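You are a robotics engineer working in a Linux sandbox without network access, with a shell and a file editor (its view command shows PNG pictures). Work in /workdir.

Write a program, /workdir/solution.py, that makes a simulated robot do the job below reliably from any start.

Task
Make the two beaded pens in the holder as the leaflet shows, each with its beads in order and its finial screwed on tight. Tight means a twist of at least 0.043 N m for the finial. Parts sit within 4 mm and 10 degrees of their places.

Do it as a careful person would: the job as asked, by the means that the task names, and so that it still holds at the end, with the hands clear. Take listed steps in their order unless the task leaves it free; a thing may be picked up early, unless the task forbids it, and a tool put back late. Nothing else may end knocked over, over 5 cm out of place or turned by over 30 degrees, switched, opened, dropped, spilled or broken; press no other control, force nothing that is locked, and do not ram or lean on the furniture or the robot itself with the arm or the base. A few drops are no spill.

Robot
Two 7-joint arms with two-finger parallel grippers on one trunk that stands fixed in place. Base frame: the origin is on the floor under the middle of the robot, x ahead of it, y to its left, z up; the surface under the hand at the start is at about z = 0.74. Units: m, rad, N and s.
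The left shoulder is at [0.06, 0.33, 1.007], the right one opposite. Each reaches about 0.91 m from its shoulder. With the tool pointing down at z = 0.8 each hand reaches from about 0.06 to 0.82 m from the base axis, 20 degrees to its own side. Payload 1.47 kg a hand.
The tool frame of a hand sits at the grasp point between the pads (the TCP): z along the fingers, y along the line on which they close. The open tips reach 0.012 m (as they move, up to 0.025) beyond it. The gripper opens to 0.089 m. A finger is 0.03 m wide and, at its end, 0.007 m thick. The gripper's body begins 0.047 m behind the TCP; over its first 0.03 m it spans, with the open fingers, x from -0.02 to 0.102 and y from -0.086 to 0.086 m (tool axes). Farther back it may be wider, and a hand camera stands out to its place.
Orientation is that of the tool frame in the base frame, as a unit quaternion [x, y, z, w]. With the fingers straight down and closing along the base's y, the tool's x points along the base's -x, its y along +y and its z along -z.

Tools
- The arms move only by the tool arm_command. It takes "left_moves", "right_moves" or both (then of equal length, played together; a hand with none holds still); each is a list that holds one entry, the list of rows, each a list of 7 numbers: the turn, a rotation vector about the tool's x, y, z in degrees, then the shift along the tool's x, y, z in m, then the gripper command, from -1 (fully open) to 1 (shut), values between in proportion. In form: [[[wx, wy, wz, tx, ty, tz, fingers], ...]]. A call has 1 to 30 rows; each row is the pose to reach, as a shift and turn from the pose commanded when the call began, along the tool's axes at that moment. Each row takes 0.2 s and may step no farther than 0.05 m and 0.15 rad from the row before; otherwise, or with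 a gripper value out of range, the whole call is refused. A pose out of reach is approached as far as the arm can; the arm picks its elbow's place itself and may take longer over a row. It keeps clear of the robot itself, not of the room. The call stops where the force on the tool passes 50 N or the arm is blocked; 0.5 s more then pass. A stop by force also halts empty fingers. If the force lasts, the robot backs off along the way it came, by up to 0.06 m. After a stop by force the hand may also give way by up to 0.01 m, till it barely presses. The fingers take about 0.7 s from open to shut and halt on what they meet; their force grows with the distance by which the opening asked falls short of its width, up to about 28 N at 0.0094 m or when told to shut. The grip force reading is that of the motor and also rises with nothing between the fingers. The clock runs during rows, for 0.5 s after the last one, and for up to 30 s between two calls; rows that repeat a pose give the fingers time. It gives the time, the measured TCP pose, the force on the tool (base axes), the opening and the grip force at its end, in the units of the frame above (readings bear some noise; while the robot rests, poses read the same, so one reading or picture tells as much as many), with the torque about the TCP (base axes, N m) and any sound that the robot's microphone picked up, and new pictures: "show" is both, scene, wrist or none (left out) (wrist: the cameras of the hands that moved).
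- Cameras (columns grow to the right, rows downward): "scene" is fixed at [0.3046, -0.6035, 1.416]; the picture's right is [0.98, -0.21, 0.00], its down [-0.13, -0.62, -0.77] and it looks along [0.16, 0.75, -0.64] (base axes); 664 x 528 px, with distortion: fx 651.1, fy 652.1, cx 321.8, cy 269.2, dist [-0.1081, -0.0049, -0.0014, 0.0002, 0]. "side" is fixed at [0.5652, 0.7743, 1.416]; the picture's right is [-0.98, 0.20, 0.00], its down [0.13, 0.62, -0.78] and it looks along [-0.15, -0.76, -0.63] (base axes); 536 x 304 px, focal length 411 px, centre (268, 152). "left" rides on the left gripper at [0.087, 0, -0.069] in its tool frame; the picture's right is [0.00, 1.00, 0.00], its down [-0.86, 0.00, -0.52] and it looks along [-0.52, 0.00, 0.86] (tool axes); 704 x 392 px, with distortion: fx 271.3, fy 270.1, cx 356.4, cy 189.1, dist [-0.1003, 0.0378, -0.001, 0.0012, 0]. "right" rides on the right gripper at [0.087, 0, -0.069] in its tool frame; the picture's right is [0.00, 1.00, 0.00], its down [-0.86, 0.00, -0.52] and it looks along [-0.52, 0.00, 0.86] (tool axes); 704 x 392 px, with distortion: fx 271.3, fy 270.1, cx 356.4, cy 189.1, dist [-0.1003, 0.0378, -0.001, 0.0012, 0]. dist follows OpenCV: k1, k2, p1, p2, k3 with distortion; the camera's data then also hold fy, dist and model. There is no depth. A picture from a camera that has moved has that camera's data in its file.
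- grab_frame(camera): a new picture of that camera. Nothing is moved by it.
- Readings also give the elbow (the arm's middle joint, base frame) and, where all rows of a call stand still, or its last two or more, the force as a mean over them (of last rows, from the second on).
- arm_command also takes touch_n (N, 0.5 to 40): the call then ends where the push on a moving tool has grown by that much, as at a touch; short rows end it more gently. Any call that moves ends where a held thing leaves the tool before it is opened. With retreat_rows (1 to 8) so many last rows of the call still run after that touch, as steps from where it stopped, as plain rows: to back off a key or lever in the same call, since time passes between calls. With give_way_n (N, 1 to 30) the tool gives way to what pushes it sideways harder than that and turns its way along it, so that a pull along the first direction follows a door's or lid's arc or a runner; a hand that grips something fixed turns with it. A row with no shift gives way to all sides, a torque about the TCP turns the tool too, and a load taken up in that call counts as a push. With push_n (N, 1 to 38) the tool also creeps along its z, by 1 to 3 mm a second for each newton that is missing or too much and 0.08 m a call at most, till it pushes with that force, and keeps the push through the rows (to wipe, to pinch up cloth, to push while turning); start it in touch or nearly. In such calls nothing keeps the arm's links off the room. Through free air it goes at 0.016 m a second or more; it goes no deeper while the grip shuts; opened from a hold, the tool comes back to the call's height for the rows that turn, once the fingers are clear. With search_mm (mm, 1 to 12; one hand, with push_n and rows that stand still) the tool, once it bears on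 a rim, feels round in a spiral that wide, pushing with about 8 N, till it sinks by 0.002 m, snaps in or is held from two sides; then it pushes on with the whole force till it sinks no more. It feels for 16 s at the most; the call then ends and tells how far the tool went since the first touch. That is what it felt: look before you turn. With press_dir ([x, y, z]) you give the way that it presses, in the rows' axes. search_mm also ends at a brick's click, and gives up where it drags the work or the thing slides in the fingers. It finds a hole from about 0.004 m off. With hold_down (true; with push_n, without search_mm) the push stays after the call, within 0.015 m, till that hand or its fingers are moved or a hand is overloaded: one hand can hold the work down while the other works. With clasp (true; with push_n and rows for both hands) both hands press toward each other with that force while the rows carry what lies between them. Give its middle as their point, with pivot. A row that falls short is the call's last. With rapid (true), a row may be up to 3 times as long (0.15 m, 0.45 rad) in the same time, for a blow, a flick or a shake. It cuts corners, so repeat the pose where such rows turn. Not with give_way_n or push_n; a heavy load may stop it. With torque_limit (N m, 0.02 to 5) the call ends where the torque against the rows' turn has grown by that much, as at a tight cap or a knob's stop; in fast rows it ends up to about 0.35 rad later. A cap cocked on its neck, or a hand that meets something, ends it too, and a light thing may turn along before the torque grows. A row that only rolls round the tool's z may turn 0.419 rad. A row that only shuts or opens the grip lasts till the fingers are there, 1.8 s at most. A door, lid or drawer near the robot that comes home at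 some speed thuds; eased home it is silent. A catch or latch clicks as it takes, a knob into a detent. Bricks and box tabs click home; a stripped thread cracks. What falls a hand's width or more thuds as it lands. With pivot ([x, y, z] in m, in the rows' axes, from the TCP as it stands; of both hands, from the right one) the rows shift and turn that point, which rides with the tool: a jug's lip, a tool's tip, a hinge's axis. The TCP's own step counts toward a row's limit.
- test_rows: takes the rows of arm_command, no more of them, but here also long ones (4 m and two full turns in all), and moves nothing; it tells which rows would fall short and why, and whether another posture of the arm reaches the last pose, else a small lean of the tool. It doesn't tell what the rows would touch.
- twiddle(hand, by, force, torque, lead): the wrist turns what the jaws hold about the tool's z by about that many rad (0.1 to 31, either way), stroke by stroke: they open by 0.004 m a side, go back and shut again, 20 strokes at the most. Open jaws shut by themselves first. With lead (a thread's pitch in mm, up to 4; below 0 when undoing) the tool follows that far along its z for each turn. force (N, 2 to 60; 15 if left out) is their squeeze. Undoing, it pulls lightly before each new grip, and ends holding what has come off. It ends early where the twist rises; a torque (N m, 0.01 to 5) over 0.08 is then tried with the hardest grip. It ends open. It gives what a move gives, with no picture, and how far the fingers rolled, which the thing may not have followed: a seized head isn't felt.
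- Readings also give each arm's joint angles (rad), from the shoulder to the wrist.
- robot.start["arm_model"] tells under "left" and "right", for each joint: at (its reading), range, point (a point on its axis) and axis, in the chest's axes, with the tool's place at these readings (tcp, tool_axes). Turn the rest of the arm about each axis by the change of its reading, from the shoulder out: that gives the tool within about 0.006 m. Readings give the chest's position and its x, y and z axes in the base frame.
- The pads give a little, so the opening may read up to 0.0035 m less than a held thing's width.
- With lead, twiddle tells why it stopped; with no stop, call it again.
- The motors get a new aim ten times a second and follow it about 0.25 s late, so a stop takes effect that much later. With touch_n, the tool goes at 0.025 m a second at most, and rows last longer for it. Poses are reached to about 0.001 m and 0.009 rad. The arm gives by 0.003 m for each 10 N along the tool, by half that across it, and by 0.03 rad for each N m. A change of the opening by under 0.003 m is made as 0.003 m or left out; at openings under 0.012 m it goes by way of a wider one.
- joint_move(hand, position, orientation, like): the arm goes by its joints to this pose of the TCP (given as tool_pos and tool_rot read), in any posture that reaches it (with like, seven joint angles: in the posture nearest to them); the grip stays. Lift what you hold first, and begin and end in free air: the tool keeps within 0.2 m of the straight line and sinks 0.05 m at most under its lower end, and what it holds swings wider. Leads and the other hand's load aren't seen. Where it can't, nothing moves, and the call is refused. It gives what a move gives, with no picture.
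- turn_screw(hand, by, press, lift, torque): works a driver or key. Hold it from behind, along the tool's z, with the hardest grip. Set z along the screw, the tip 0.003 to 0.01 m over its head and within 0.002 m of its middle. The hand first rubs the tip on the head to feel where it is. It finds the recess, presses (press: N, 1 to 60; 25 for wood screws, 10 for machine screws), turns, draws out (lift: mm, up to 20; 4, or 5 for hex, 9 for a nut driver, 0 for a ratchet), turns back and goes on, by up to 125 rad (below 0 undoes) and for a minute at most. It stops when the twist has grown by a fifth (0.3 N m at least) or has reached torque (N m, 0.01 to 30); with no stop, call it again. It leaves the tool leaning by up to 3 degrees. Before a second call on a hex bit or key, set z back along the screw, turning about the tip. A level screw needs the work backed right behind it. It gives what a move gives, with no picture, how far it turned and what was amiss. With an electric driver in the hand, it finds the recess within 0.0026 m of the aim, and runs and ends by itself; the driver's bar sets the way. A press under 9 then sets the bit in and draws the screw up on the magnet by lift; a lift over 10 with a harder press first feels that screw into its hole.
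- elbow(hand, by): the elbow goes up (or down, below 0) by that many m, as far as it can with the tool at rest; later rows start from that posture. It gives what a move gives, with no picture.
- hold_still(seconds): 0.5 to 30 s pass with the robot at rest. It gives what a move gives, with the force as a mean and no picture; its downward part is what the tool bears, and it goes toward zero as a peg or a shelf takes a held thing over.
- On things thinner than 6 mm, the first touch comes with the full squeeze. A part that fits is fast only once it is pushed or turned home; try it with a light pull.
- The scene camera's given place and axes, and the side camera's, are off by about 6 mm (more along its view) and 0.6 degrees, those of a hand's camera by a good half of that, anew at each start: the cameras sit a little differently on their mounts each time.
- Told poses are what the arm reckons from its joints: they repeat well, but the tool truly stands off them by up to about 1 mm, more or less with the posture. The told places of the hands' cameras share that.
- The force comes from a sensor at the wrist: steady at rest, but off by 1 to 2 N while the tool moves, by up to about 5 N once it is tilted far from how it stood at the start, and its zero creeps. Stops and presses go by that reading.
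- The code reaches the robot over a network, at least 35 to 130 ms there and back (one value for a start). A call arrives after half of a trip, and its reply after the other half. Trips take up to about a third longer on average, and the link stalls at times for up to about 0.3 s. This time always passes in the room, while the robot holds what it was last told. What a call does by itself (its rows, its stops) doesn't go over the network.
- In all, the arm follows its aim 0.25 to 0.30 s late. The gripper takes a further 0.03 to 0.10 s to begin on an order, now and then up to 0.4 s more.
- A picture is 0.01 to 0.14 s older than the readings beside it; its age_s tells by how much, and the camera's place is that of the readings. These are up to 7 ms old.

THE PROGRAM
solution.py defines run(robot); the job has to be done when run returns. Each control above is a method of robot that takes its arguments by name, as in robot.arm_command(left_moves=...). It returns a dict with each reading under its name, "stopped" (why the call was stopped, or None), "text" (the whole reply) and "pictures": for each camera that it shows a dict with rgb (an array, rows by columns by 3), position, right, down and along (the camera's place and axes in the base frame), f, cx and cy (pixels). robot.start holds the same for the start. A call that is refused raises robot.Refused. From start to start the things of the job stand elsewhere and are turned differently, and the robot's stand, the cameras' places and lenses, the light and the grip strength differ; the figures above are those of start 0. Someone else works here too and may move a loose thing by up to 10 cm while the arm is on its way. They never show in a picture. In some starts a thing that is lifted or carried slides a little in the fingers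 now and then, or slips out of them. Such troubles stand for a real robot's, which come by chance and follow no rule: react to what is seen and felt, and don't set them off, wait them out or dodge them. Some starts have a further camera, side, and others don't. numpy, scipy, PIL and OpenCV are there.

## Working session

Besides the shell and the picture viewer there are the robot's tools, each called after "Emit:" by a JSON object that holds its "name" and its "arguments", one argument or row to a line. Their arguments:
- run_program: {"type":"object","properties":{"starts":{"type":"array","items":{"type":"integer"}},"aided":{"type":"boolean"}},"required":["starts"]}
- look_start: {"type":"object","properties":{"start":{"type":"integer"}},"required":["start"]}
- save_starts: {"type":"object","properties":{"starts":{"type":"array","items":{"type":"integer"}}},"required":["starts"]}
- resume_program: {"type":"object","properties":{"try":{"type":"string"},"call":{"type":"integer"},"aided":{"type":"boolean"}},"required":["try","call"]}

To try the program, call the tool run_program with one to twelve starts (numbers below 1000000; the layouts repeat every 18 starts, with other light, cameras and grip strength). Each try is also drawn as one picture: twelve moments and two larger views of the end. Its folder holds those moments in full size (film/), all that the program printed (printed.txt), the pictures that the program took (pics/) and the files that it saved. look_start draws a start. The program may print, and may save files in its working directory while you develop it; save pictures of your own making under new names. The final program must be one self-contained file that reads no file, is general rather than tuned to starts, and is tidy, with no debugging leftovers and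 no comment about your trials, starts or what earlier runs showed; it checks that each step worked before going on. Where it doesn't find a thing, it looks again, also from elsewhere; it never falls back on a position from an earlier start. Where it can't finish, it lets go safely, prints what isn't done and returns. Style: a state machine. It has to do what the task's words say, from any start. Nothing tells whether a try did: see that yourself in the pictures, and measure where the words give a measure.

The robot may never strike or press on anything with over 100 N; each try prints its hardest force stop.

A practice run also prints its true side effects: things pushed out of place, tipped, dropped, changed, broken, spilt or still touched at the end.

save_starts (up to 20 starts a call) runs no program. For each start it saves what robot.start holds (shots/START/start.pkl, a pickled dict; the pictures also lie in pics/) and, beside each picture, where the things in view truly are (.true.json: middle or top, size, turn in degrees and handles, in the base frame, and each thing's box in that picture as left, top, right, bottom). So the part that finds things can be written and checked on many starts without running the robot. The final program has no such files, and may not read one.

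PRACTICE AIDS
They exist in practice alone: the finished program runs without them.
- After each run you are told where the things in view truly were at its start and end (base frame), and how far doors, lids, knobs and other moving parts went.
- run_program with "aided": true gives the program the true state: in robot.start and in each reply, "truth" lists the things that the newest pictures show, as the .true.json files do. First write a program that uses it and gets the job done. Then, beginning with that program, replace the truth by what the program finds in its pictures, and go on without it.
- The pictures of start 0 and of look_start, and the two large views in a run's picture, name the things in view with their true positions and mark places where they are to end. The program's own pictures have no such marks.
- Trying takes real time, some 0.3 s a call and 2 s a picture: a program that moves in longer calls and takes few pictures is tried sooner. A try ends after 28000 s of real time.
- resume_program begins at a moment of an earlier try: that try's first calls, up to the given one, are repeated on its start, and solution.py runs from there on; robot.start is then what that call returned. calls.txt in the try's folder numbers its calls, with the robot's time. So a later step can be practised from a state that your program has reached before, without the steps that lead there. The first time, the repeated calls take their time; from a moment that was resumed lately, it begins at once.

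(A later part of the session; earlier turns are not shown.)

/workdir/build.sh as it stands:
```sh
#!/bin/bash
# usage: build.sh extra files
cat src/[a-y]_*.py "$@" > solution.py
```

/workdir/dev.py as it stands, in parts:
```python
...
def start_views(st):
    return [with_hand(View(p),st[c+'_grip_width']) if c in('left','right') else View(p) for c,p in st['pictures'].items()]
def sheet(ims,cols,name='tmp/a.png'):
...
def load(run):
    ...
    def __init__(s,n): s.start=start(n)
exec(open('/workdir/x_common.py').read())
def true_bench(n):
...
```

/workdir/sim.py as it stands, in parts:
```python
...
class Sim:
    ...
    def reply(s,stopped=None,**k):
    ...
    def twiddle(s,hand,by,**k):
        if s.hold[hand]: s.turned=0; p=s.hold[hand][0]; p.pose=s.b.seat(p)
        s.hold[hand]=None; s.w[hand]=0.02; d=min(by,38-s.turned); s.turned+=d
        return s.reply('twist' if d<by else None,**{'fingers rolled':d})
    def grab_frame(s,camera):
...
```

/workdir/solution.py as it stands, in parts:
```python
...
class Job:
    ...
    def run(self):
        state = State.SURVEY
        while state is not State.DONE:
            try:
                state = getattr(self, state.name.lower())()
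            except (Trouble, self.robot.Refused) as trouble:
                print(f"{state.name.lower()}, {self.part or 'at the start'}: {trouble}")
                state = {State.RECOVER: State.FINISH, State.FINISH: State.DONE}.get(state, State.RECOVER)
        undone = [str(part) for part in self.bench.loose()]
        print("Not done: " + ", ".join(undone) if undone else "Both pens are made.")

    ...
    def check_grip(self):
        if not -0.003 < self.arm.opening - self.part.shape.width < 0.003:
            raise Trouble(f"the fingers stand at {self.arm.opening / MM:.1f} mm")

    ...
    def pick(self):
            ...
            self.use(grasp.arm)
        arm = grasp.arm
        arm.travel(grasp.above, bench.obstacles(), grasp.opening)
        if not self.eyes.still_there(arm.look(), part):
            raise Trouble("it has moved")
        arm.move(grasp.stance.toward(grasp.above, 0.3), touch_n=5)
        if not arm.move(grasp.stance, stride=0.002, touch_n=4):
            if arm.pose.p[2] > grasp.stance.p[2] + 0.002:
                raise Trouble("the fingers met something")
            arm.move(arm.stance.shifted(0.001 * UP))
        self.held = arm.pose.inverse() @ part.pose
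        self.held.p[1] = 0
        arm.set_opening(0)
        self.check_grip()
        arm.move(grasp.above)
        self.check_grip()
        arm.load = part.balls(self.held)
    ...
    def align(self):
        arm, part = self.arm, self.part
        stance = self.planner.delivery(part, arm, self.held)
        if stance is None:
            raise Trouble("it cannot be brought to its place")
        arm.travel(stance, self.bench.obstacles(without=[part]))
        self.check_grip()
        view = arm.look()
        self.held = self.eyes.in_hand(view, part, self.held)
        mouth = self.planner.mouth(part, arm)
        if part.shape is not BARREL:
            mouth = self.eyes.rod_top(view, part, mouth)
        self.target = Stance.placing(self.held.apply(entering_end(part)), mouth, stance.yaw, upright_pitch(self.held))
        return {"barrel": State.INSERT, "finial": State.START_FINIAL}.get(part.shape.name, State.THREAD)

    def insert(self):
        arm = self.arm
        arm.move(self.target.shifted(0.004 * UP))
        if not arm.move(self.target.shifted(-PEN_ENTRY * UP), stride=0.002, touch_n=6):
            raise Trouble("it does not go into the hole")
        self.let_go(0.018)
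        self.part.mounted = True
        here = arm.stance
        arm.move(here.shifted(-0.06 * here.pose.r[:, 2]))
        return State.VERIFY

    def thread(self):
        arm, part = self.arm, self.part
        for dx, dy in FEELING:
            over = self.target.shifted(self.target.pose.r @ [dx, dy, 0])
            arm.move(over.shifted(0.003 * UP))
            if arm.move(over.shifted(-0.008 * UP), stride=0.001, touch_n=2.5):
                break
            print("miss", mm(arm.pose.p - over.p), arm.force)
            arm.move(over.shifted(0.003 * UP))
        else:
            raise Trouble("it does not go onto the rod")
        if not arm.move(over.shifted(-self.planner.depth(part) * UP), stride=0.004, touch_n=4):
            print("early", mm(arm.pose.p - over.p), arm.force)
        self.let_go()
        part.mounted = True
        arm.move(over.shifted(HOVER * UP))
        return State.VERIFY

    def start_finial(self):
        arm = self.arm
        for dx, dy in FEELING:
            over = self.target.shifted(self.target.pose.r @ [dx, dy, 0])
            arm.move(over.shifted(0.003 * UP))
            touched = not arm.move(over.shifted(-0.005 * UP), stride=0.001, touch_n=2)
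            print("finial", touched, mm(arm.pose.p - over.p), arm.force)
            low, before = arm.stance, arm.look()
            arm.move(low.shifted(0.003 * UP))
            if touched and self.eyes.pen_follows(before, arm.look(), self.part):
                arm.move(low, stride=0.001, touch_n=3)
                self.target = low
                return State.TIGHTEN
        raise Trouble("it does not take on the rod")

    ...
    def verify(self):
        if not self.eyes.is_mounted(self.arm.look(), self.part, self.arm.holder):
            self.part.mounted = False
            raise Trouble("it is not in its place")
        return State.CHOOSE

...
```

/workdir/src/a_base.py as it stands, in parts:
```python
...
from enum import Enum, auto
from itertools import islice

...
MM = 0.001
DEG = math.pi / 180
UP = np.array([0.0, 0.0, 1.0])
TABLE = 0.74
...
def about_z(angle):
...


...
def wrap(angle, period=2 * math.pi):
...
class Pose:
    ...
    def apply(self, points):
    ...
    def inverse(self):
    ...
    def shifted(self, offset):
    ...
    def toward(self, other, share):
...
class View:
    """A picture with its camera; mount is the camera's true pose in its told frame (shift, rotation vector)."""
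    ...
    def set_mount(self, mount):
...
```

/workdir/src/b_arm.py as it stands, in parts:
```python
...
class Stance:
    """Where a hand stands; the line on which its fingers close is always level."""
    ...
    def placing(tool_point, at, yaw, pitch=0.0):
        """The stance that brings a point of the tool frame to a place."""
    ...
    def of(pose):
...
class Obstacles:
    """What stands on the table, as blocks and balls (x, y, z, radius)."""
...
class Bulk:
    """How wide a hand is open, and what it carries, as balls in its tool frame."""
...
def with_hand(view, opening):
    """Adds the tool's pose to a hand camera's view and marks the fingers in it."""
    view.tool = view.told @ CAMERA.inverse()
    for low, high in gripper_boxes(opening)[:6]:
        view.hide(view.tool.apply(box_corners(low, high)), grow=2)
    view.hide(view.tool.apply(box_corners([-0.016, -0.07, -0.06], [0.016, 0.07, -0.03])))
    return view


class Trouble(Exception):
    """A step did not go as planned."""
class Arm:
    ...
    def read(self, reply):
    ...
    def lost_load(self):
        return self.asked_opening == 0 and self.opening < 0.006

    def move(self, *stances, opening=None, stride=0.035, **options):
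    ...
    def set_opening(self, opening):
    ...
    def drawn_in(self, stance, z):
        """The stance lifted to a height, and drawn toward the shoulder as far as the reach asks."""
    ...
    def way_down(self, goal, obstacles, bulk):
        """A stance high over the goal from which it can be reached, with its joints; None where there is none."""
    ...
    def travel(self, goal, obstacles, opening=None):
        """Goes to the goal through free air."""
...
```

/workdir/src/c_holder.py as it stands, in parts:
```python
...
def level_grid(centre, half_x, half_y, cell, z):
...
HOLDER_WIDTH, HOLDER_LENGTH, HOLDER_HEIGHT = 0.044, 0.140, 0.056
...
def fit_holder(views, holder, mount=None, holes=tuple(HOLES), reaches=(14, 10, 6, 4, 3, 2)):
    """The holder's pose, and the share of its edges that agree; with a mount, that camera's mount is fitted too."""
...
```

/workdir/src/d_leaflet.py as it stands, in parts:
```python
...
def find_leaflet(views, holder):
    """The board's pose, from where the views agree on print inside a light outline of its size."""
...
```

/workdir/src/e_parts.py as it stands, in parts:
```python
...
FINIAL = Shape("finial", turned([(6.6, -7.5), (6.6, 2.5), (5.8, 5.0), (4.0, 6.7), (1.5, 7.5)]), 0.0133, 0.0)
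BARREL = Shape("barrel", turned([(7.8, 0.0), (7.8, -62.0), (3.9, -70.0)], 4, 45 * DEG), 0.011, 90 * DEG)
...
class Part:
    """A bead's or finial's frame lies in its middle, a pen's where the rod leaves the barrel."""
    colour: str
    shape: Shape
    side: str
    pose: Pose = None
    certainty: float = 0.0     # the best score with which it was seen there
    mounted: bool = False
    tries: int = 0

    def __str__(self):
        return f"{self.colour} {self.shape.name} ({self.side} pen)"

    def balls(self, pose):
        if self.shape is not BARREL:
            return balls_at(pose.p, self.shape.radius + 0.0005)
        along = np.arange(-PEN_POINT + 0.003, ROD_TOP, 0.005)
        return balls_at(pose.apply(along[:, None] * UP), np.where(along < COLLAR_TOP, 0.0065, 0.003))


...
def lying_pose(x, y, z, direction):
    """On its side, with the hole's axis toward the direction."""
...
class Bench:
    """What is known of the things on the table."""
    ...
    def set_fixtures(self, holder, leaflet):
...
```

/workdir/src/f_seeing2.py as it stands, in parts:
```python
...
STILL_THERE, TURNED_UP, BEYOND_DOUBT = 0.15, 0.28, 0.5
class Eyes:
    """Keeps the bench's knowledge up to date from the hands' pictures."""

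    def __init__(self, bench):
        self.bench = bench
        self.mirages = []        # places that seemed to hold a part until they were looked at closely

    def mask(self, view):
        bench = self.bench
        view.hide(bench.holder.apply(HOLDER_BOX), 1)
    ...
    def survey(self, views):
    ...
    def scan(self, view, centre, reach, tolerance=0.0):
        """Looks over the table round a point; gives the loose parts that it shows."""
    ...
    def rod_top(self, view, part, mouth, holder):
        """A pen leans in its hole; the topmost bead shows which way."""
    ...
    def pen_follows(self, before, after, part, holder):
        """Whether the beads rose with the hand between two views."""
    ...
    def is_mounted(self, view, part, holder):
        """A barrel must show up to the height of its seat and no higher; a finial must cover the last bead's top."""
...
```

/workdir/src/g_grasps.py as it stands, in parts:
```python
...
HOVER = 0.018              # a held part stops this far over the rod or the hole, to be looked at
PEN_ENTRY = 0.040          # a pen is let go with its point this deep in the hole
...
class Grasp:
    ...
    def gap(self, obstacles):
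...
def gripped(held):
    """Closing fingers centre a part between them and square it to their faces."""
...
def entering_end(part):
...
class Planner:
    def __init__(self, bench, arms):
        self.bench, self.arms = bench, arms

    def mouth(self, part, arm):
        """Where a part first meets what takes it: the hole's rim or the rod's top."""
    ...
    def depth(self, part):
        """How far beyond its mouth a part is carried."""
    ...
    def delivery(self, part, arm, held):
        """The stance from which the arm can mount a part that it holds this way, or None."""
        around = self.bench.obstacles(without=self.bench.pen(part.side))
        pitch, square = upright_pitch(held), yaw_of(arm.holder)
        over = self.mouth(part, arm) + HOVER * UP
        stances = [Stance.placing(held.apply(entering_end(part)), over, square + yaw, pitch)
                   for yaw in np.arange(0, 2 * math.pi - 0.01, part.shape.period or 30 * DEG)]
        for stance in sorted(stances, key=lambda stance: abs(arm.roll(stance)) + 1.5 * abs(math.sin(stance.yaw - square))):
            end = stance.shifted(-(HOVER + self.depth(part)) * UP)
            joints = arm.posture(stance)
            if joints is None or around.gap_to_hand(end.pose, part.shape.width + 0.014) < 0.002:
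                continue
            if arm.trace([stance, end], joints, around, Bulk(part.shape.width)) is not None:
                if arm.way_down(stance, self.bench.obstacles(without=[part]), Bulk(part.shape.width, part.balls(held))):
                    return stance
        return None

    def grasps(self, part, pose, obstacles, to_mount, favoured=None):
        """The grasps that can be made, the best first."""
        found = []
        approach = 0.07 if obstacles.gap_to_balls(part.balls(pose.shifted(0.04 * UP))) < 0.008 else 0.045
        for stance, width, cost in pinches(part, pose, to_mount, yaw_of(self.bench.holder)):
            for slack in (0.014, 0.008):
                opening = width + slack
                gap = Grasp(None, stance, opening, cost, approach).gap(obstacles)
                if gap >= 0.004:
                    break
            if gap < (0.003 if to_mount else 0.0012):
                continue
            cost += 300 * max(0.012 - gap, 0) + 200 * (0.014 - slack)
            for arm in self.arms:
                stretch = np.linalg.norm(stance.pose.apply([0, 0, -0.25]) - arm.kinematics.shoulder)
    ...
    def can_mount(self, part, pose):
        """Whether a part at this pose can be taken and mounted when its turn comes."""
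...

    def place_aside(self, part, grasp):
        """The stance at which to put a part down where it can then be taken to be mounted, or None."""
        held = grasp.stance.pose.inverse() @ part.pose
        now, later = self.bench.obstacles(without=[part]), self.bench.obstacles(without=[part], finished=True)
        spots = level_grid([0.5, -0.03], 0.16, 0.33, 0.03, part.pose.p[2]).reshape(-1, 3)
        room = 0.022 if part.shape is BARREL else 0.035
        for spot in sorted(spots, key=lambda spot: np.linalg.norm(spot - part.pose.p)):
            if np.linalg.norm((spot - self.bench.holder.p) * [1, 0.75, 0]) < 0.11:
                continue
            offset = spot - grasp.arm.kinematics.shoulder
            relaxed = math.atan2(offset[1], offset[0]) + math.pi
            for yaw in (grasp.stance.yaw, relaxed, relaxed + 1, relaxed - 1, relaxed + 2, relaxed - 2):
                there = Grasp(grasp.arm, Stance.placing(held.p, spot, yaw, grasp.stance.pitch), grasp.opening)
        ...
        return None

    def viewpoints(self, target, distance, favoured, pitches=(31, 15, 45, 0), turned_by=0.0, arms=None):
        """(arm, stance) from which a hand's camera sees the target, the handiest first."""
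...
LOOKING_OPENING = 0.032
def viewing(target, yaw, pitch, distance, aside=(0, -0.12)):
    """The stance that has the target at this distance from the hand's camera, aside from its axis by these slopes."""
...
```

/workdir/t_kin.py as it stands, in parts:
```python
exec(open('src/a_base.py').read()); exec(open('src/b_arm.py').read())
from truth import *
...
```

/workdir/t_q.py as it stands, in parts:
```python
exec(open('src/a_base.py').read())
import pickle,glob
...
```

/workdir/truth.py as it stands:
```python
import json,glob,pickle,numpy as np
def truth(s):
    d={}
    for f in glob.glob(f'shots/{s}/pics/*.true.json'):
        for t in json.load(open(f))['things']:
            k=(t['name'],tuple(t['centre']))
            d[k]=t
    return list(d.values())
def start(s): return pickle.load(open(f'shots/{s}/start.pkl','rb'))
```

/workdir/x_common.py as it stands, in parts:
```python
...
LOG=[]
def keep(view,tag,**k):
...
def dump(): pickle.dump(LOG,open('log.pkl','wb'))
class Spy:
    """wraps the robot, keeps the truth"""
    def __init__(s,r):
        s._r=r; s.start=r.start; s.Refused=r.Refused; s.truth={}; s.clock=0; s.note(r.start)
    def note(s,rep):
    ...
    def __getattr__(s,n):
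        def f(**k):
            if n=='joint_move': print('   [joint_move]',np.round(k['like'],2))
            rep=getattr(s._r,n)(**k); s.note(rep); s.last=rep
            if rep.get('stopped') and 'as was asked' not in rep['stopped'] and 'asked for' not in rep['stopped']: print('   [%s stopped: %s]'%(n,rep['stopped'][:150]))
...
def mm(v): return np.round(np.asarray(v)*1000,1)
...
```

```bash
cd /workdir && cp src/h_job.py tmp/h_job_old.py && sed -i '/self.last = /d' src/f_seeing2.py && cat > src/h_job.py <<'E'


# ---------------------------------------------------------------- the job

FINIAL_PITCH = 0.0008
RUN_DOWN_TORQUE, FINAL_TORQUE = 0.08, 0.1
LEAST_ROLL, MOST_ROLL = 24, 75         # a finial meets its stop after about six turns
MOST_TRIES, MOST_SETBACKS = 16, 14     # for one part
SURVEY_TARGETS = {"left": [(0.40, 0.27), (0.64, 0.27), (0.64, 0.05), (0.40, 0.05)],
                  "right": [(0.40, -0.36), (0.66, -0.36), (0.64, -0.14), (0.40, -0.14)]}
# Views of the holder that fix a camera's mount: roll of the wrist, distance, pitch, and the holder's place in the picture.
CALIBRATION_VIEWS = [(-125, 0.17, 0, (0, -0.05)), (-60, 0.26, 0, (0.35, -0.15)), (10, 0.17, 10, (-0.2, -0.05)),
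                     (70, 0.24, 15, (-0.3, -0.2)), (130, 0.19, -10, (0.2, -0.1))]
# Offsets at which a part is tried in turn, away from the hand's camera and across.
FEELING = 0.0022 * np.array([(0, 0), (1, 0), (-1, 0), (0, 1), (0, -1), (2, 0), (-2, 0), (1, 1), (-1, -1), (1, -1), (-1, 1)])


class State(Enum):
    FIND_HOLDER = auto()
    CALIBRATE = auto()
    CHOOSE = auto()
    SEARCH = auto()
    LOCATE = auto()
    PICK = auto()
    SET_ASIDE = auto()
    ALIGN = auto()
    INSERT = auto()
    THREAD = auto()
    START_FINIAL = auto()
    TIGHTEN = auto()
    VERIFY = auto()
    RECOVER = auto()
    FINISH = auto()
    DONE = auto()


class Job:
    """A state machine; each state is the method of its name and gives the next state."""

    def __init__(self, robot):
        self.robot = robot
        self.arms = [Arm(robot, "left"), Arm(robot, "right")]
        self.bench = Bench()
        self.planner = Planner(self.bench, self.arms)
        self.eyes = Eyes(self.bench)
        self.surveyed = False
        self.setbacks = 0
        self.arm = self.arms[1]  # the arm at work; the other one is parked
        self.part = None         # the part being dealt with
        self.grasp = None        # how it was taken
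        self.held = None         # its pose in the tool's frame
        self.aside = None        # where it is to be put down instead of being mounted
        self.target = None       # the stance that has it at the mouth of its hole, or at its rod's top
        self.way_out = None      # the stance to go back to while the hand is close to things
        self.rolled = 0.0        # how far a finial has been screwed on
        self.tight = False

    def run(self):
        state = State.FIND_HOLDER
        while state is not State.DONE:
            try:
                state = getattr(self, state.name.lower())()
            except (Trouble, self.robot.Refused) as trouble:
                print(f"{self.part or 'survey'}, {state.name.lower().replace('_', ' ')}: {trouble}")
                self.setbacks += 1
                if state is State.FINISH:
                    state = State.DONE
                else:
                    state = State.RECOVER if self.setbacks <= MOST_SETBACKS else State.FINISH
        undone = [str(part) for part in self.bench.loose()]
        print("Not done: " + ", ".join(undone) if undone else "Both pens are made.")

    # -- shared moves

    def park(self):
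        arm = self.arm
        arm.travel(Stance(np.array([0.32, -0.48 * arm.side, 1.03]), -100 * DEG * arm.side), self.bench.obstacles(), LOOKING_OPENING)

    def use(self, arm):
        if arm is not self.arm:
            self.park()
        self.arm = arm

    def look_at(self, target, distance, **options):
        """A hand camera's view of a point, or None where no hand can get one."""
        for arm, stance in self.planner.viewpoints(target, distance, self.arm, **options):
            self.use(arm)
            arm.travel(stance, self.bench.obstacles(), LOOKING_OPENING)
            return arm.look()
        return None

    def holds_part(self):
        return abs(self.arm.opening - self.part.shape.width) < 0.003

    def check_grip(self):
        if not self.holds_part():
            raise Trouble(f"the fingers stand at {self.arm.opening / MM:.1f} mm")

    def let_go(self, slack=0.012):
        self.arm.set_opening(self.part.shape.width + slack)
        self.arm.load, self.held = np.zeros((0, 4)), None

    def back_out(self):
        way_out, self.way_out = self.way_out, None
        if way_out is not None:
            self.arm.move(way_out)

    def lose(self, below):
        """The part is somewhere on the table, probably near a point."""
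        self.part.pose = Pose(np.array([below[0], below[1], TABLE + self.part.shape.width / 2]), lying_pose(0, 0, 0, 0).r)
        self.part.certainty = 0.0

    def tries_round_target(self):
        return (self.target.shifted(about_z(self.target.yaw) @ [dx, dy, 0]) for dx, dy in FEELING)

    def twist(self, angle, torque):
        """Screws the finial on; True where it has met that torque."""
        arm = self.arm
        arm.read(self.robot.twiddle(hand=arm.name, by=angle, force=20, torque=torque, lead=FINIAL_PITCH / MM))
        arm.aim, arm.asked_opening = arm.pose, arm.opening
        arm.load, self.held = np.zeros((0, 4)), None
        self.rolled += arm.reply["fingers rolled"]
        if arm.opening < FINIAL.width + 0.002:
            raise Trouble("the fingers no longer find it")
        return "twist" in (arm.stopped or "")

    # -- states

    def find_holder(self):
        start = self.robot.start
        views = [View(start["pictures"]["scene"])]
        views += [with_hand(View(start["pictures"][arm.name]), start[arm.name + "_grip_width"]) for arm in self.arms]
        holder, agreement = find_holder(views)
        for y in (-0.3, -0.15, 0.0):
            if agreement > 0.15 and not self.setbacks:
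                break
            self.use(self.arms[1])
            self.arm.travel(Stance(np.array([0.42, y, 1.03]), 0.0, -15 * DEG), Obstacles(), LOOKING_OPENING)
            views.append(self.arm.look())
            holder, agreement = find_holder(views)
        self.bench.set_fixtures(holder, find_leaflet(views, holder))
        return State.CALIBRATE

    def calibrate(self):
        """Each hand looks over its side of the table, and at the holder from several sides."""
        bench, views = self.bench, []
        for arm in self.arms:
            self.use(arm)
            wide = [self.look_at(np.array([x, y, TABLE + 0.07]), 0.21, arms=[arm]) for x, y in SURVEY_TARGETS[arm.name]]
            offset = bench.holder.p - arm.kinematics.shoulder
            facing = math.atan2(offset[1], offset[0]) + math.pi
            close = []
            for roll, distance, pitch, aside in CALIBRATION_VIEWS:
                stance = viewing(bench.holder.apply(HOLDER_HEIGHT * UP), facing - arm.side * roll * DEG, pitch * DEG, distance, aside)
                stance = arm.drawn_in(stance, TABLE)
                if arm.way_down(stance, bench.obstacles(), Bulk(LOOKING_OPENING)):
                    arm.travel(stance, bench.obstacles(), LOOKING_OPENING)
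                    close.append(arm.look())
            arm.holder, arm.mount, share = fit_holder(close, bench.holder, np.zeros(6))
            if len(close) < 3 or share < 0.7:
                raise Trouble("the holder is not seen well enough")
            for view in filter(None, wide + close):
                view.set_mount(arm.mount)
                views.append(with_hand(view, LOOKING_OPENING))
            bench.set_fixtures(arm.holder, bench.leaflet)
        bench.set_fixtures(bench.holder, find_leaflet(views, bench.holder))
        self.eyes.survey(views)
        self.surveyed, self.setbacks = True, 0
        return State.CHOOSE

    def choose(self):
        """Doubtful parts are looked at first, and those that the standing pens would hem in are moved; then the leaflet's order holds."""
        loose = self.bench.loose()
        if not loose:
            return State.FINISH
        early = []
        if loose[0].shape is BARREL:
            early = chain((part for part in loose if part.certainty < TURNED_UP and part.tries < 2),
                          (part for part in loose if part.tries < 4 and self.planner.hemmed_in(part)))
        self.part = next(iter(early), loose[0])
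        self.part.tries += 1
        self.target, self.rolled, self.tight = None, 0.0, False
        if self.part.tries > MOST_TRIES:
            return State.FINISH
        return State.LOCATE if self.part.certainty > 0 else State.SEARCH

    def search(self):
        """Looks over the table, beginning where the part was last."""
        part = self.part
        last = np.append((part.pose or self.bench.holder).p[:2], TABLE + 0.07)
        places = level_grid([0.62, 0.02], 0.28, 0.49, 0.14, last[2]).reshape(-1, 3)
        for place in [last, *sorted(places, key=lambda place: np.linalg.norm(place - last))]:
            view = self.look_at(place, 0.18)
            if view and part in self.eyes.scan(view, place, 0.15):
                return State.LOCATE
        self.eyes.mirages.clear()
        part.tries += MOST_TRIES // 3
        raise Trouble("it is nowhere to be seen")

    def locate(self):
        part = self.part
        before, middle = part.pose, part.pose.apply(part.shape.middle)
        view = self.look_at(middle, 0.2, turned_by=(0, 1.2, -1.2)[self.setbacks % 3])
        if view is None:
            raise Trouble("no hand can get a view of it")
        if part not in self.eyes.scan(view, middle, 0.12):
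            if not part.confirmed:
                self.eyes.mirages.append(before.p)
            part.certainty, part.confirmed = 0.0, False
            return State.CHOOSE
        part.confirmed = np.linalg.norm(part.pose.p - before.p) < 0.025
        part.certainty = max(part.certainty, TURNED_UP)
        return State.PICK if part.confirmed else State.CHOOSE

    def pick(self):
        part, bench = self.part, self.bench
        if part is not bench.loose()[0] and not self.planner.hemmed_in(part):
            return State.CHOOSE
        grasp, self.aside = self.planner.way_to_take(part, part is bench.loose()[0], self.arm)
        self.use(grasp.arm)
        arm, pose = grasp.arm, part.pose
        arm.travel(grasp.above, bench.obstacles(), grasp.opening)
        self.eyes.scan(arm.look(), pose.apply(part.shape.middle), 0.07, tolerance=0.0045 if part.shape is BARREL else 0.003)
        if part.pose is not pose or part.certainty == 0 or grasp.gap(bench.obstacles(without=[part])) < 0.0005:
            part.certainty = max(part.certainty, STILL_THERE)
            return State.CHOOSE
        self.grasp, self.way_out = grasp, grasp.above
        self.planner.fumbled.append(grasp.stance)
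        if not (arm.move(grasp.stance.toward(grasp.above, 0.35), touch_n=5) and arm.move(grasp.stance, stride=0.002, touch_n=4)):
            if arm.pose.p[2] > grasp.stance.p[2] + 0.002:
                raise Trouble("the fingers met something")
            arm.move(arm.stance.shifted(0.001 * UP))
        held = gripped(arm.pose.inverse() @ pose)
        arm.set_opening(0)
        self.check_grip()
        self.planner.fumbled.pop()
        self.held, arm.load = held, part.balls(held)
        self.back_out()
        self.check_grip()
        return State.SET_ASIDE if self.aside else State.ALIGN

    def set_aside(self):
        arm, part, there = self.arm, self.part, self.aside
        self.target = None
        arm.travel(there.above, self.bench.obstacles(without=[part]))
        self.check_grip()
        self.way_out = there.above
        arm.move(there.stance.toward(there.above, 0.3))
        arm.move(there.stance, stride=0.002, touch_n=3)
        part.pose = there.stance.pose @ self.held
        self.let_go()
        self.back_out()
        return State.CHOOSE

    def align(self):
        arm, part = self.arm, self.part
        stance = self.planner.delivery(part, arm, self.held)
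        if stance is None:
            raise Trouble("it cannot be brought to its place")
        arm.travel(stance, self.bench.obstacles(without=[part]))
        self.check_grip()
        view = arm.look()
        held = self.eyes.in_hand(view, part, self.held)
        mouth = self.planner.mouth(part, arm)
        if part.shape is not BARREL:
            mouth = self.eyes.rod_top(view, part, mouth, arm.holder)
        self.target = Stance.placing(held.apply(entering_end(part)), mouth, stance.yaw, stance.pitch)
        self.way_out = self.target.shifted(HOVER * UP)
        return {BARREL.name: State.INSERT, FINIAL.name: State.START_FINIAL}.get(part.shape.name, State.THREAD)

    def insert(self):
        arm = self.arm
        for over in islice(self.tries_round_target(), 7):
            arm.move(over.shifted(0.008 * UP))
            if arm.move(over.shifted(-PEN_ENTRY * UP), stride=0.002, touch_n=6) or arm.pose.p[2] < over.p[2] - 0.032:
                break
            arm.move(over.shifted(0.008 * UP))
        else:
            raise Trouble("it does not go into the hole")
        self.let_go(0.018)
        self.way_out = arm.stance.shifted(-0.06 * arm.aim.r[:, 2])
        self.back_out()
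        return State.VERIFY

    def thread(self):
        arm = self.arm
        for over in self.tries_round_target():
            arm.move(over.shifted(0.005 * UP))
            if arm.move(over.shifted(-0.009 * UP), stride=0.001, touch_n=2.5):
                break
            arm.move(over.shifted(0.005 * UP))
        else:
            raise Trouble("it does not go onto the rod")
        self.way_out = over.shifted(HOVER * UP)
        arm.move(over.shifted(-self.planner.depth(self.part) * UP), stride=0.004, touch_n=4)
        self.let_go()
        self.back_out()
        return State.VERIFY

    def start_finial(self):
        """The finial is set on the rod, and lifted a little: where it has taken, the pen comes along."""
        arm = self.arm
        for over in self.tries_round_target():
            arm.move(over.shifted(0.003 * UP))
            touched = not arm.move(over.shifted(-0.007 * UP), stride=0.001, touch_n=2)
            low, before = arm.stance, arm.look()
            arm.move(low.shifted(0.003 * UP))
            if touched and self.eyes.pen_follows(before, arm.look(), self.part, arm.holder):
                arm.move(low, stride=0.001, touch_n=3)
                self.target = low
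                return State.TIGHTEN
        raise Trouble("it does not take on the rod")

    def tighten(self):
        arm = self.arm
        if self.held is None:
            arm.travel(self.target.shifted(HOVER * UP), self.bench.obstacles(without=[self.part]), FINIAL.width + 0.01)
        self.way_out = self.target.shifted(HOVER * UP)
        while not self.tight:
            if self.rolled > MOST_ROLL:
                self.rolled = LEAST_ROLL
                raise Trouble("it does not get tight")
            if self.held is None:
                arm.move(self.target.shifted(-min(self.rolled / (2 * math.pi), 6) * FINIAL_PITCH * UP))
            if self.twist(14, RUN_DOWN_TORQUE) and self.twist(2, FINAL_TORQUE):
                if self.rolled < LEAST_ROLL:
                    raise Trouble("it jams on the thread")
                self.tight = True
        self.way_out = arm.stance.shifted(0.025 * UP)
        self.back_out()
        return State.VERIFY

    def verify(self):
        arm, part = self.arm, self.part
        seat = self.bench.seat(part, arm.holder).p
        part.pose, part.certainty = self.bench.seat(part), 0.0
        if not self.eyes.is_mounted(arm.look(), part, arm.holder):
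            view = self.look_at(seat, 0.16, arms=[arm], pitches=(0, -10), turned_by=1.0)
            if view is None or not self.eyes.is_mounted(view, part, arm.holder):
                self.lose(seat)
                self.target = None
                raise Trouble("it is not in its place")
        if part.shape is FINIAL and not self.tight:
            return State.TIGHTEN
        part.mounted, self.setbacks = True, 0
        return State.CHOOSE

    def recover(self):
        """Gets clear of things; a part still held is put back where it was taken."""
        arm = self.arm
        if not self.surveyed:
            return State.FIND_HOLDER
        if self.held is not None:
            arm.set_opening(0)
            if self.holds_part():
                self.back_out()
                self.aside = self.grasp
                return State.SET_ASIDE
            self.lose(arm.pose.apply(self.held.p))
        if self.way_out is not None:
            self.let_go()
        arm.load, self.held = np.zeros((0, 4)), None
        self.back_out()
        return State.VERIFY if self.target is not None else State.CHOOSE

    def finish(self):
        """Whatever is still held is lowered until it touches, and let go."""
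        arm = self.arm
        if self.held is not None:
            above = arm.stance
            arm.move(above.shifted((self.grasp.stance.p[2] - above.p[2]) * UP), stride=0.005, touch_n=3)
            self.let_go()
            self.way_out = above
        self.back_out()
        self.park()
        return State.DONE


def run(robot):
    Job(robot).run()
E
python - <<'E'
s=open('src/a_base.py').read()
s=s.replace("from itertools import islice","from itertools import chain, islice")
open('src/a_base.py','w').write(s)
s=open('src/e_parts.py').read()
s=s.replace("    mounted: bool = False\n","    confirmed: bool = False    # whether it was seen from straight above\n    mounted: bool = False\n")
open('src/e_parts.py','w').write(s)
s=open('src/b_arm.py').read()
s=s.replace('''    """Adds the tool's pose to a hand camera's view and marks the fingers in it."""
''','''    """Adds the tool's pose to a hand camera's view and marks the fingers in it."""
    view.hidden[:] = 0
''')
s=s.replace("        return self.asked_opening == 0 and self.opening < 0.006\n","        return self.asked_opening == 0 and (self.opening < 0.006 or \"left the tool\" in (self.stopped or \"\"))\n")
open('src/b_arm.py','w').write(s)
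s=open('src/g_grasps.py').read()
s=s.replace('''        self.bench, self.arms = bench, arms
''','''        self.bench, self.arms = bench, arms
        self.fumbled = []        # stances in which a grasp has failed
''')
s=s.replace('''        for stance in sorted(stances, key=lambda stance: abs(arm.roll(stance)) + 1.5 * abs(math.sin(stance.yaw - square))):
''','''
        def strain(stance):
            cramped = max(0.27 - stance.pose.apply([0, 0, -0.31])[0], 0)
            return abs(arm.roll(stance)) + 1.5 * abs(math.sin(stance.yaw - square)) + 40 * cramped

        for stance in sorted(stances, key=strain):
''')
s=s.replace('''            for slack in (0.014, 0.008):
''','''            if any(np.linalg.norm(stance.p - old.p) < 0.006 and abs(wrap(stance.yaw - old.yaw)) < 0.4 for old in self.fumbled[-4:]):
                continue
            for slack in (0.014, 0.008):
''')
s=s.replace('''    def place_aside(self, part, grasp):''','''    def hemmed_in(self, part):
        """Whether a bead or finial lies so near the holder that it has to be moved before it can be mounted."""
        if part.shape is BARREL or part.certainty == 0 or np.linalg.norm(part.pose.p - self.bench.holder.p) > 0.15:
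            return False
        return not self.can_mount(part, part.pose)

    def way_to_take(self, part, to_mount, favoured):
        """A grasp, and where to put the part down first if it cannot be mounted from where it lies."""
        obstacles = self.bench.obstacles(without=[part])
        if to_mount:
            for grasp in self.grasps(part, part.pose, obstacles, True, favoured):
                return grasp, None
        for grasp in islice(self.grasps(part, part.pose, obstacles, False, favoured), 6):
            there = self.place_aside(part, grasp)
            if there:
                return grasp, there
        self.fumbled.clear()
        raise Trouble("there is no way to take it")

    def place_aside(self, part, grasp):''')
open('src/g_grasps.py','w').write(s)
E
cat > x7.py <<'E'


# ---- dev wrapper
_look=Arm.look
def look(s):
    v=_look(s)
    keep(v,STATE[0],arm=s.name,part=JOB.part and JOB.bench.parts.index(JOB.part),truth=getattr(ROBOT,'latest',None),opening=s.opening,tool=(s.pose.p,s.pose.r),clock=ROBOT.clock,
         held=JOB.held and (JOB.held.p.copy(),JOB.held.r),holder=s.holder and (s.holder.p,s.holder.r),mounted=[p.mounted for p in JOB.bench.parts],
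         poses=[p.pose and (p.pose.p,p.pose.r) for p in JOB.bench.parts],cert=[p.certainty for p in JOB.bench.parts],mount=s.mount,leaflet=(JOB.bench.leaflet.p,JOB.bench.leaflet.r) if JOB.bench.holder else None)
    LOG[-1]['rgb']=cv2.imencode('.png',LOG[-1]['rgb'])[1]; LOG[-1]['hidden']=np.packbits(LOG[-1]['hidden'])
    return v
Arm.look=look
STATE=['']
def _wrap(name):
    f=getattr(Job,name)
    def g(s):
        STATE[0]=name; print('#',name,s.part,s.arm.name,round(ROBOT.clock),'pic',len(LOG),'call',ROBOT.calls); return f(s)
    setattr(Job,name,g)
for _s in State:
    if _s is not State.DONE: _wrap(_s.name.lower())
_update=Eyes.update
def update(s,views,top,**k):
    old={p:(p.pose,p.certainty) for p in s.bench.parts}; seen=_update(s,views,top,**k)
    for p,(q,c) in old.items():
        if q is None:
            if p.certainty<0.35: print('weak',p,round(p.certainty,2))
        elif np.linalg.norm(p.pose.p-q.p)>0.004: print('moved',p,mm(p.pose.p-q.p).round()[:2],round(p.certainty,2),STATE[0])
        elif c>0 and p.certainty==0: print('gone',p,STATE[0])
    return seen
Eyes.update=update
_inhand=Eyes.in_hand
def in_hand(s,v,p,h):
    n=_inhand(s,v,p,h)
    if np.linalg.norm(n.p-h.p)>0.002: print('slid',p,mm(n.p-h.p))
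    return n
Eyes.in_hand=in_hand
_tries=Job.tries_round_target
def tries(s):
    for i,o in enumerate(_tries(s)):
        if i: print('miss',i,s.part)
        yield o
Job.tries_round_target=tries
_twist=Job.twist
def twist(s,a,t):
    r=_twist(s,a,t); print('#  twist',round(s.rolled,1),r,s.arm.stopped,mm(s.arm.opening),s.arm.torque); return r
Job.twist=twist
def run(robot):
    global ROBOT,JOB
    ROBOT=Spy(robot)
    JOB=Job(ROBOT)
    import io,contextlib,traceback
    o=io.StringIO()
    try:
        with contextlib.redirect_stdout(o):
            try: (main if 'main' in globals() else Job.run)(JOB)
            except Exception: print(traceback.format_exc()[-700:])
    finally:
        dump(); open('out.txt','w').write(o.getvalue())
        print(' | '.join(l[:120] for l in o.getvalue().split('\n') if l and not l.startswith(('#','   [joint')))[:1200])
E
python - <<'E'
s=open('/workdir/x_common.py').read()
s=s.replace("s.clock=0; s.note","s.clock=0; s.calls=0; s.note").replace("            rep=getattr(s._r,n)(**k); s.note","            rep=getattr(s._r,n)(**k); s.calls+=1; s.note")
open('/workdir/x_common.py','w').write(s)
E
ls src; ./build.sh x_common.py x7.py; python -c "import solution"; python - <<'E'
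from dev import *
for n in range(18):
    st=start(n); V=start_views(st)[:3]; print(n,list(st['pictures']),round(find_holder(V)[1],2),end='; ')
E
```

```text
a_base.py
b_arm.py
c_holder.py
d_leaflet.py
e_parts.py
f_seeing.py
f_seeing2.py
g_grasps.py
h_job.py
0 ['scene', 'right', 'left', 'side'] 0.65; 1 ['scene', 'right', 'left', 'side'] 0.66; 2 ['scene', 'right', 'left', 'side'] 0.57; 3 ['scene', 'right', 'left', 'side'] 0.64; 4 ['scene', 'right', 'left', 'side'] 0.63; 5 ['scene', 'right', 'left', 'side'] 0.72; 6 ['scene', 'right', 'left', 'side'] 0.57; 7 ['scene', 'right', 'left', 'side'] 0.71; 8 ['scene', 'right', 'left', 'side'] 0.66; 9 ['scene', 'right', 'left', 'side'] 0.6; 10 ['scene', 'right', 'left', 'side'] 0.63; 11 ['scene', 'right', 'left', 'side'] 0.59; 12 ['scene', 'right', 'left', 'side'] 0.67; 13 ['scene', 'right', 'left', 'side'] 0.56; 14 ['scene', 'right', 'left', 'side'] 0.62; 15 ['scene', 'right', 'left', 'side'] 0.63; 16 ['scene', 'right', 'left', 'side'] 0.6; 17 ['scene', 'right', 'left', 'side'] 0.52; 
```

```bash
cd /workdir && sed -i 's/agreement > 0.15/agreement > 0.3/' src/h_job.py && ./build.sh x_common.py x7.py
```

```text
(no output)
```

Emit:
{"name": "run_program", "arguments": {
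  "starts": [4,9,12],
  "aided": true
}}

```text
start 4: the program ran to its end; ended at 1033 s after 429 calls; force stops 0; side effects: none; picture: runs/019_start4/film.png
truly, at the start (base frame, m): pink pen barrel middle [0.438, 0.105, 0.745], turned -104.0 degrees; red round bead middle [0.48, 0.215, 0.747], turned -177.0 degrees; white disc bead middle [0.532, -0.316, 0.744], turned -17.0 degrees; orange hexagon bead middle [0.595, 0.13, 0.747], turned 174.0 degrees; pink disc bead middle [0.784, -0.321, 0.744], turned -4.0 degrees; yellow cube bead middle [0.423, -0.167, 0.747], turned -120.0 degrees; teal pen barrel middle [0.6, -0.248, 0.745], turned 94.0 degrees; green cube bead middle [0.474, 0.001, 0.747], turned -125.0 degrees; black disc bead middle [0.533, -0.37, 0.744], turned 105.0 degrees; blue round bead middle [0.662, -0.203, 0.747], turned -137.0 degrees; teal disc bead middle [0.684, -0.123, 0.744], turned 81.0 degrees; purple hexagon bead middle [0.618, 0.2, 0.747], turned 128.0 degrees; finial middle [0.648, -0.096, 0.748], turned -5.0 degrees; finial middle [0.72, -0.053, 0.748], turned -144.0 degrees
truly, at the end (base frame, m): pink pen barrel middle [0.575, -0.01, 0.82], turned 86.0 degrees; red round bead middle [0.575, -0.01, 0.835], turned -166.0 degrees; white disc bead middle [0.574, -0.01, 0.846], turned -21.0 degrees; orange hexagon bead middle [0.574, -0.009, 0.857], turned -154.0 degrees; pink disc bead middle [0.574, -0.01, 0.869], turned -11.0 degrees; yellow cube bead middle [0.574, -0.01, 0.88], turned -50.0 degrees; teal pen barrel middle [0.575, -0.09, 0.82], turned -3.0 degrees; green cube bead middle [0.576, -0.089, 0.835], turned 127.0 degrees; black disc bead middle [0.576, -0.09, 0.846], turned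 93.0 degrees; blue round bead middle [0.576, -0.089, 0.857], turned -168.0 degrees; teal disc bead middle [0.576, -0.089, 0.868], turned 53.0 degrees; purple hexagon bead middle [0.576, -0.089, 0.879], turned 137.0 degrees; finial middle [0.575, -0.01, 0.895], turned 14.0 degrees; finial middle [0.575, -0.089, 0.895], turned -176.0 degrees
gone pink barrel (left pen) pick | gone pink barrel (left pen) pick | gone pink barrel (left pen) pick | gone pink barrel (left pen) pick | pink barrel (left pen), align: it cannot be brought to its place | slid pink barrel (left pen) [0.8 0.1 2.1] | miss 1 pink barrel (left pen) | miss 2 pink barrel (left pen) | miss 3 pink barrel (left pen) | miss 4 pink barrel (left pen) | miss 5 pink barrel (left pen) | miss 6 pink barrel (left pen) | pink barrel (left pen), insert: it does not go into the hole | gone pink barrel (left pen) pick | gone pink barrel (left pen) pick | pink barrel (left pen), align: it cannot be brought to its place | gone pink barrel (left pen) pick | gone pink barrel (left pen) pick | Both pens are made.

start 9: the program ran to its end; ended at 868 s after 352 calls; force stops 0; side effects: none; picture: runs/019_start9/film.png
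truly, at the start (base frame, m): pink pen barrel middle [0.562, 0.207, 0.745], turned -57.0 degrees; red round bead middle [0.682, 0.043, 0.747], turned -139.0 degrees; white disc bead middle [0.618, 0.092, 0.744], turned 69.0 degrees; orange hexagon bead middle [0.639, 0.293, 0.747], turned -90.0 degrees; pink disc bead middle [0.384, -0.091, 0.744], turned -34.0 degrees; yellow cube bead middle [0.726, -0.071, 0.747], turned 167.0 degrees; teal pen barrel middle [0.567, -0.202, 0.745], turned 85.0 degrees; green cube bead middle [0.479, 0.1, 0.747], turned 2.0 degrees; black disc bead middle [0.495, -0.161, 0.744], turned -165.0 degrees; blue round bead middle [0.724, -0.153, 0.747], turned 41.0 degrees; teal disc bead middle [0.458, -0.228, 0.744], turned 78.0 degrees; purple hexagon bead middle [0.457, 0.059, 0.747], turned -155.0 degrees; finial middle [0.737, -0.026, 0.748], turned -140.0 degrees; finial middle [0.38, -0.001, 0.748], turned 52.0 degrees
truly, at the end (base frame, m): pink pen barrel middle [0.575, 0.04, 0.82], turned -4.0 degrees; red round bead middle [0.574, 0.04, 0.835], turned -113.0 degrees; white disc bead middle [0.574, 0.04, 0.846], turned 83.0 degrees; orange hexagon bead middle [0.574, 0.04, 0.857], turned -93.0 degrees; pink disc bead middle [0.574, 0.04, 0.869], turned -66.0 degrees; yellow cube bead middle [0.574, 0.04, 0.88], turned -139.0 degrees; teal pen barrel middle [0.575, -0.04, 0.82], turned -3.0 degrees; green cube bead middle [0.576, -0.041, 0.835], turned -48.0 degrees; black disc bead middle [0.575, -0.041, 0.846], turned 178.0 degrees; blue round bead middle [0.575, -0.041, 0.857], turned -8.0 degrees; teal disc bead middle [0.576, -0.041, 0.868], turned 58.0 degrees; purple hexagon bead middle [0.576, -0.041, 0.879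], turned 149.0 degrees; finial middle [0.575, -0.04, 0.895], turned -111.0 degrees; finial middle [0.575, 0.04, 0.895], turned 4.0 degrees
slid blue round (right pen) [0.  0.  3.1] | Both pens are made.

start 12: the program ran to its end; ended at 848 s after 325 calls; force stops 0; side effects: none; picture: runs/019_start12/film.png
truly, at the start (base frame, m): pink pen barrel middle [0.376, 0.143, 0.745], turned -76.0 degrees; red round bead middle [0.644, 0.058, 0.747], turned -105.0 degrees; white disc bead middle [0.649, -0.069, 0.744], turned 31.0 degrees; orange hexagon bead middle [0.488, 0.259, 0.747], turned 143.0 degrees; pink disc bead middle [0.586, -0.053, 0.744], turned 18.0 degrees; yellow cube bead middle [0.643, -0.226, 0.747], turned -134.0 degrees; teal pen barrel middle [0.468, -0.189, 0.745], turned 93.0 degrees; green cube bead middle [0.589, -0.014, 0.747], turned 88.0 degrees; black disc bead middle [0.36, -0.198, 0.744], turned 49.0 degrees; blue round bead middle [0.594, -0.104, 0.747], turned -85.0 degrees; teal disc bead middle [0.659, 0.012, 0.744], turned -79.0 degrees; purple hexagon bead middle [0.602, 0.237, 0.747], turned -110.0 degrees; finial middle [0.373, 0.32, 0.748], turned -126.0 degrees; finial middle [0.35, -0.081, 0.748], turned 110.0 degrees
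truly, at the end (base frame, m): pink pen barrel middle [0.525, 0.04, 0.82], turned -4.0 degrees; red round bead middle [0.525, 0.04, 0.835], turned -80.0 degrees; white disc bead middle [0.524, 0.04, 0.846], turned -3.0 degrees; orange hexagon bead middle [0.525, 0.04, 0.857], turned 146.0 degrees; pink disc bead middle [0.525, 0.04, 0.869], turned 17.0 degrees; yellow cube bead middle [0.524, 0.039, 0.88], turned -141.0 degrees; teal pen barrel middle [0.525, -0.04, 0.82], turned -3.0 degrees; green cube bead middle [0.524, -0.041, 0.835], turned -49.0 degrees; black disc bead middle [0.524, -0.04, 0.846], turned 107.0 degrees; blue round bead middle [0.525, -0.04, 0.857], turned -100.0 degrees; teal disc bead middle [0.525, -0.04, 0.868], turned -53.0 degrees; purple hexagon bead middle [0.525, -0.04, 0.879], turned -92.0 degrees; finial middle [0.525, -0.04, 0.895], turned -129.0 degrees; finial middle [0.525, 0.04, 0.895], turned 167.0 degrees
gone chrome finial (left pen) locate | slid green cube (right pen) [-0.   0.  -2.1] | Both pens are made.
```

```bash
cd /workdir && head -48 runs/019_start4/out.txt | cut -c1-150; cat > t17.py <<'E'
from dev import *
L=load('019_start4'); ims=[]
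for i,l in enumerate(L):
    if l['part']==0 and l['tag']!='calibrate':
        t=[t for t in l['truth'] if t['name']=='pink pen barrel']; st=Stance.of(Pose(*l['tool']))
        print(i,l['tag'],l['arm'],round(st.pitch/DEG),round(st.yaw/DEG),mm(st.p),t and (t[0]['centre'],t[0]['yaw'],t[0]['tilt']),mm(l['poses'][0][0]))
        ims.append(cv2.resize(l['rgb'],None,fx=0.5,fy=0.5,interpolation=cv2.INTER_AREA))
sheet(ims[:24],4)
E
python t17.py
```

```text
# find_holder None right 0 pic 0 call 0
# calibrate None right 0 pic 0 call 0
   [joint_move] [-0.52 -0.62 -0.    2.41 -0.    1.35 -1.92]
   [joint_move] [0.59 0.36 0.04 1.51 0.13 1.16 2.2 ]
   [joint_move] [ 0.21 -1.03  0.08  2.85 -0.4   1.    1.04]
   [joint_move] [ 0.46  0.15 -0.    1.81 -0.03  1.01  0.14]
# choose None right 76 pic 18 call 46
# locate chrome finial (left pen) right 76 pic 18 call 46
# pick chrome finial (left pen) right 86 pic 19 call 48
# set_aside chrome finial (left pen) right 96 pic 20 call 54
# choose chrome finial (left pen) right 103 pic 20 call 59
# locate pink barrel (left pen) right 103 pic 20 call 59
# pick pink barrel (left pen) right 106 pic 21 call 61
gone pink barrel (left pen) pick
# choose pink barrel (left pen) right 111 pic 22 call 63
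# locate pink barrel (left pen) right 111 pic 22 call 63
# pick pink barrel (left pen) right 115 pic 23 call 65
gone pink barrel (left pen) pick
# choose pink barrel (left pen) right 120 pic 24 call 67
# locate pink barrel (left pen) right 120 pic 24 call 67
# pick pink barrel (left pen) right 124 pic 25 call 69
gone pink barrel (left pen) pick
# choose pink barrel (left pen) right 128 pic 26 call 71
# locate pink barrel (left pen) right 128 pic 26 call 71
# pick pink barrel (left pen) right 133 pic 27 call 73
gone pink barrel (left pen) pick
# choose pink barrel (left pen) right 137 pic 28 call 75
# locate pink barrel (left pen) right 137 pic 28 call 75
# pick pink barrel (left pen) right 142 pic 29 call 77
# align pink barrel (left pen) right 153 pic 30 call 83
pink barrel (left pen), align: it cannot be brought to its place
# recover pink barrel (left pen) right 153 pic 30 call 83
# set_aside pink barrel (left pen) right 154 pic 30 call 84
# choose pink barrel (left pen) right 161 pic 30 call 89
# locate pink barrel (left pen) right 161 pic 30 call 89
# pick pink barrel (left pen) right 164 pic 31 call 91
# align pink barrel (left pen) right 174 pic 32 call 97
slid pink barrel (left pen) [0.8 0.1 2.1]
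# insert pink barrel (left pen) right 179 pic 33 call 99
miss 1 pink barrel (left pen)
miss 2 pink barrel (left pen)
miss 3 pink barrel (left pen)
miss 4 pink barrel (left pen)
miss 5 pink barrel (left pen)
miss 6 pink barrel (left pen)
pink barrel (left pen), insert: it does not go into the hole
# recover pink barrel (left pen) right 218 pic 33 call 120
# set_aside pink barrel (left pen) right 219 pic 33 call 122
20 locate right 31 -162 [370.8  56.3 839.5] ([0.438, 0.105, 0.745], -104.0, 90) [439.  109.4 745.5]
21 pick right -22 -104 [441.4 113.7 811.5] ([0.438, 0.105, 0.745], -104.0, 90) [440.2 108.7 745.5]
22 locate right 31 -163 [372.5  55.8 839.4] ([0.438, 0.105, 0.745], -104.0, 90) [440.2 108.7 745.5]
23 pick right -22 -104 [441.  114.  811.7] ([0.438, 0.105, 0.745], -104.0, 90) [440.  108.9 745.5]
24 locate right 31 -162 [372.6  56.4 840. ] ([0.438, 0.105, 0.745], -104.0, 90) [440.  108.9 745.5]
25 pick right -22 -104 [441.6 113.5 811.3] ([0.438, 0.105, 0.745], -104.0, 90) [440.1 108.8 745.5]
26 locate right 31 -162 [372.5  56.1 839.9] ([0.438, 0.105, 0.745], -104.0, 90) [440.1 108.8 745.5]
27 pick right -22 -104 [441.6 113.7 812.3] ([0.438, 0.105, 0.745], -104.0, 90) [440.1 108.8 745.5]
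28 locate right 31 -162 [372.1  55.8 839.4] ([0.438, 0.105, 0.745], -104.0, 90) [440.1 108.8 745.5]
29 pick right -22 -104 [441.2 114.2 813. ] ([0.438, 0.105, 0.745], -104.0, 90) [440.1 109.1 745.5]
30 locate right 31 -73 [450.8  15.2 839.6] ([0.439, 0.105, 0.745], -104.0, 90) [440.2 109.3 745.4]
31 pick right -22 -103 [441.8 114.7 811.9] ([0.439, 0.105, 0.745], -104.0, 90) [440.2 109.4 745.4]
32 align right 68 -90 [574.4 -36.1 879.7] ([0.574, -0.011, 0.886], 90.0, 3) [440.2 109.4 745.4]
33 locate right 31 167 [372.1  88.2 838.8] ([0.44, 0.106, 0.745], -103.0, 90) [440.2 109.5 744.9]
34 pick right -22 -103 [441.4 116.2 811.7] ([0.44, 0.106, 0.745], -103.0, 90) [441.3 110.5 744.9]
35 locate right 31 167 [373.   89.6 839.6] ([0.44, 0.106, 0.745], -103.0, 90) [441.3 110.5 744.9]
36 pick right -22 -103 [442.9 114.2 811.9] ([0.44, 0.106, 0.745], -103.0, 90) [441.9 109.9 744.9]
37 locate right 31 167 [374.1  88.9 839.3] ([0.44, 0.106, 0.745], -103.0, 90) [441.9 109.9 744.9]
38 pick right -22 -102 [442.3 115.1 811.3] ([0.44, 0.106, 0.745], -103.0, 90) [441.6 110.1 744.9]
39 locate right 31 -162 [375.1  58.2 839.8] ([0.441, 0.106, 0.745], -103.0, 90) [441.7 110.4 745.8]
40 pick right -22 -102 [443.6 114.7 811.3] ([0.441, 0.106, 0.745], -103.0, 90) [442.5 110.  745.8]
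41 locate right 31 -163 [375.2  57.9 839.9] ([0.441, 0.106, 0.745], -103.0, 90) [442.5 110.  745.8]
42 pick right -22 -103 [444.4 115.2 811.8] ([0.441, 0.106, 0.745], -103.0, 90) [442.6 110.1 745.8]
43 locate right 31 -163 [375.8  57.6 839.4] ([0.441, 0.106, 0.745], -103.0, 90) [442.6 110.1 745.8]
44 pick right -22 -102 [443.7 114.6 811.8] ([0.441, 0.106, 0.745], -103.0, 90) [442.7 109.9 745.8]
45 align right 68 -90 [575.6 -34.6 880.8] ([0.576, -0.01, 0.888], 91.0, 0) [442.7 109.9 745.8]
46 verify right 68 -90 [575.8 -91.5 845.4] ([0.575, -0.01, 0.82], 89.0, 0) [575.4 -10.6 824. ]
```

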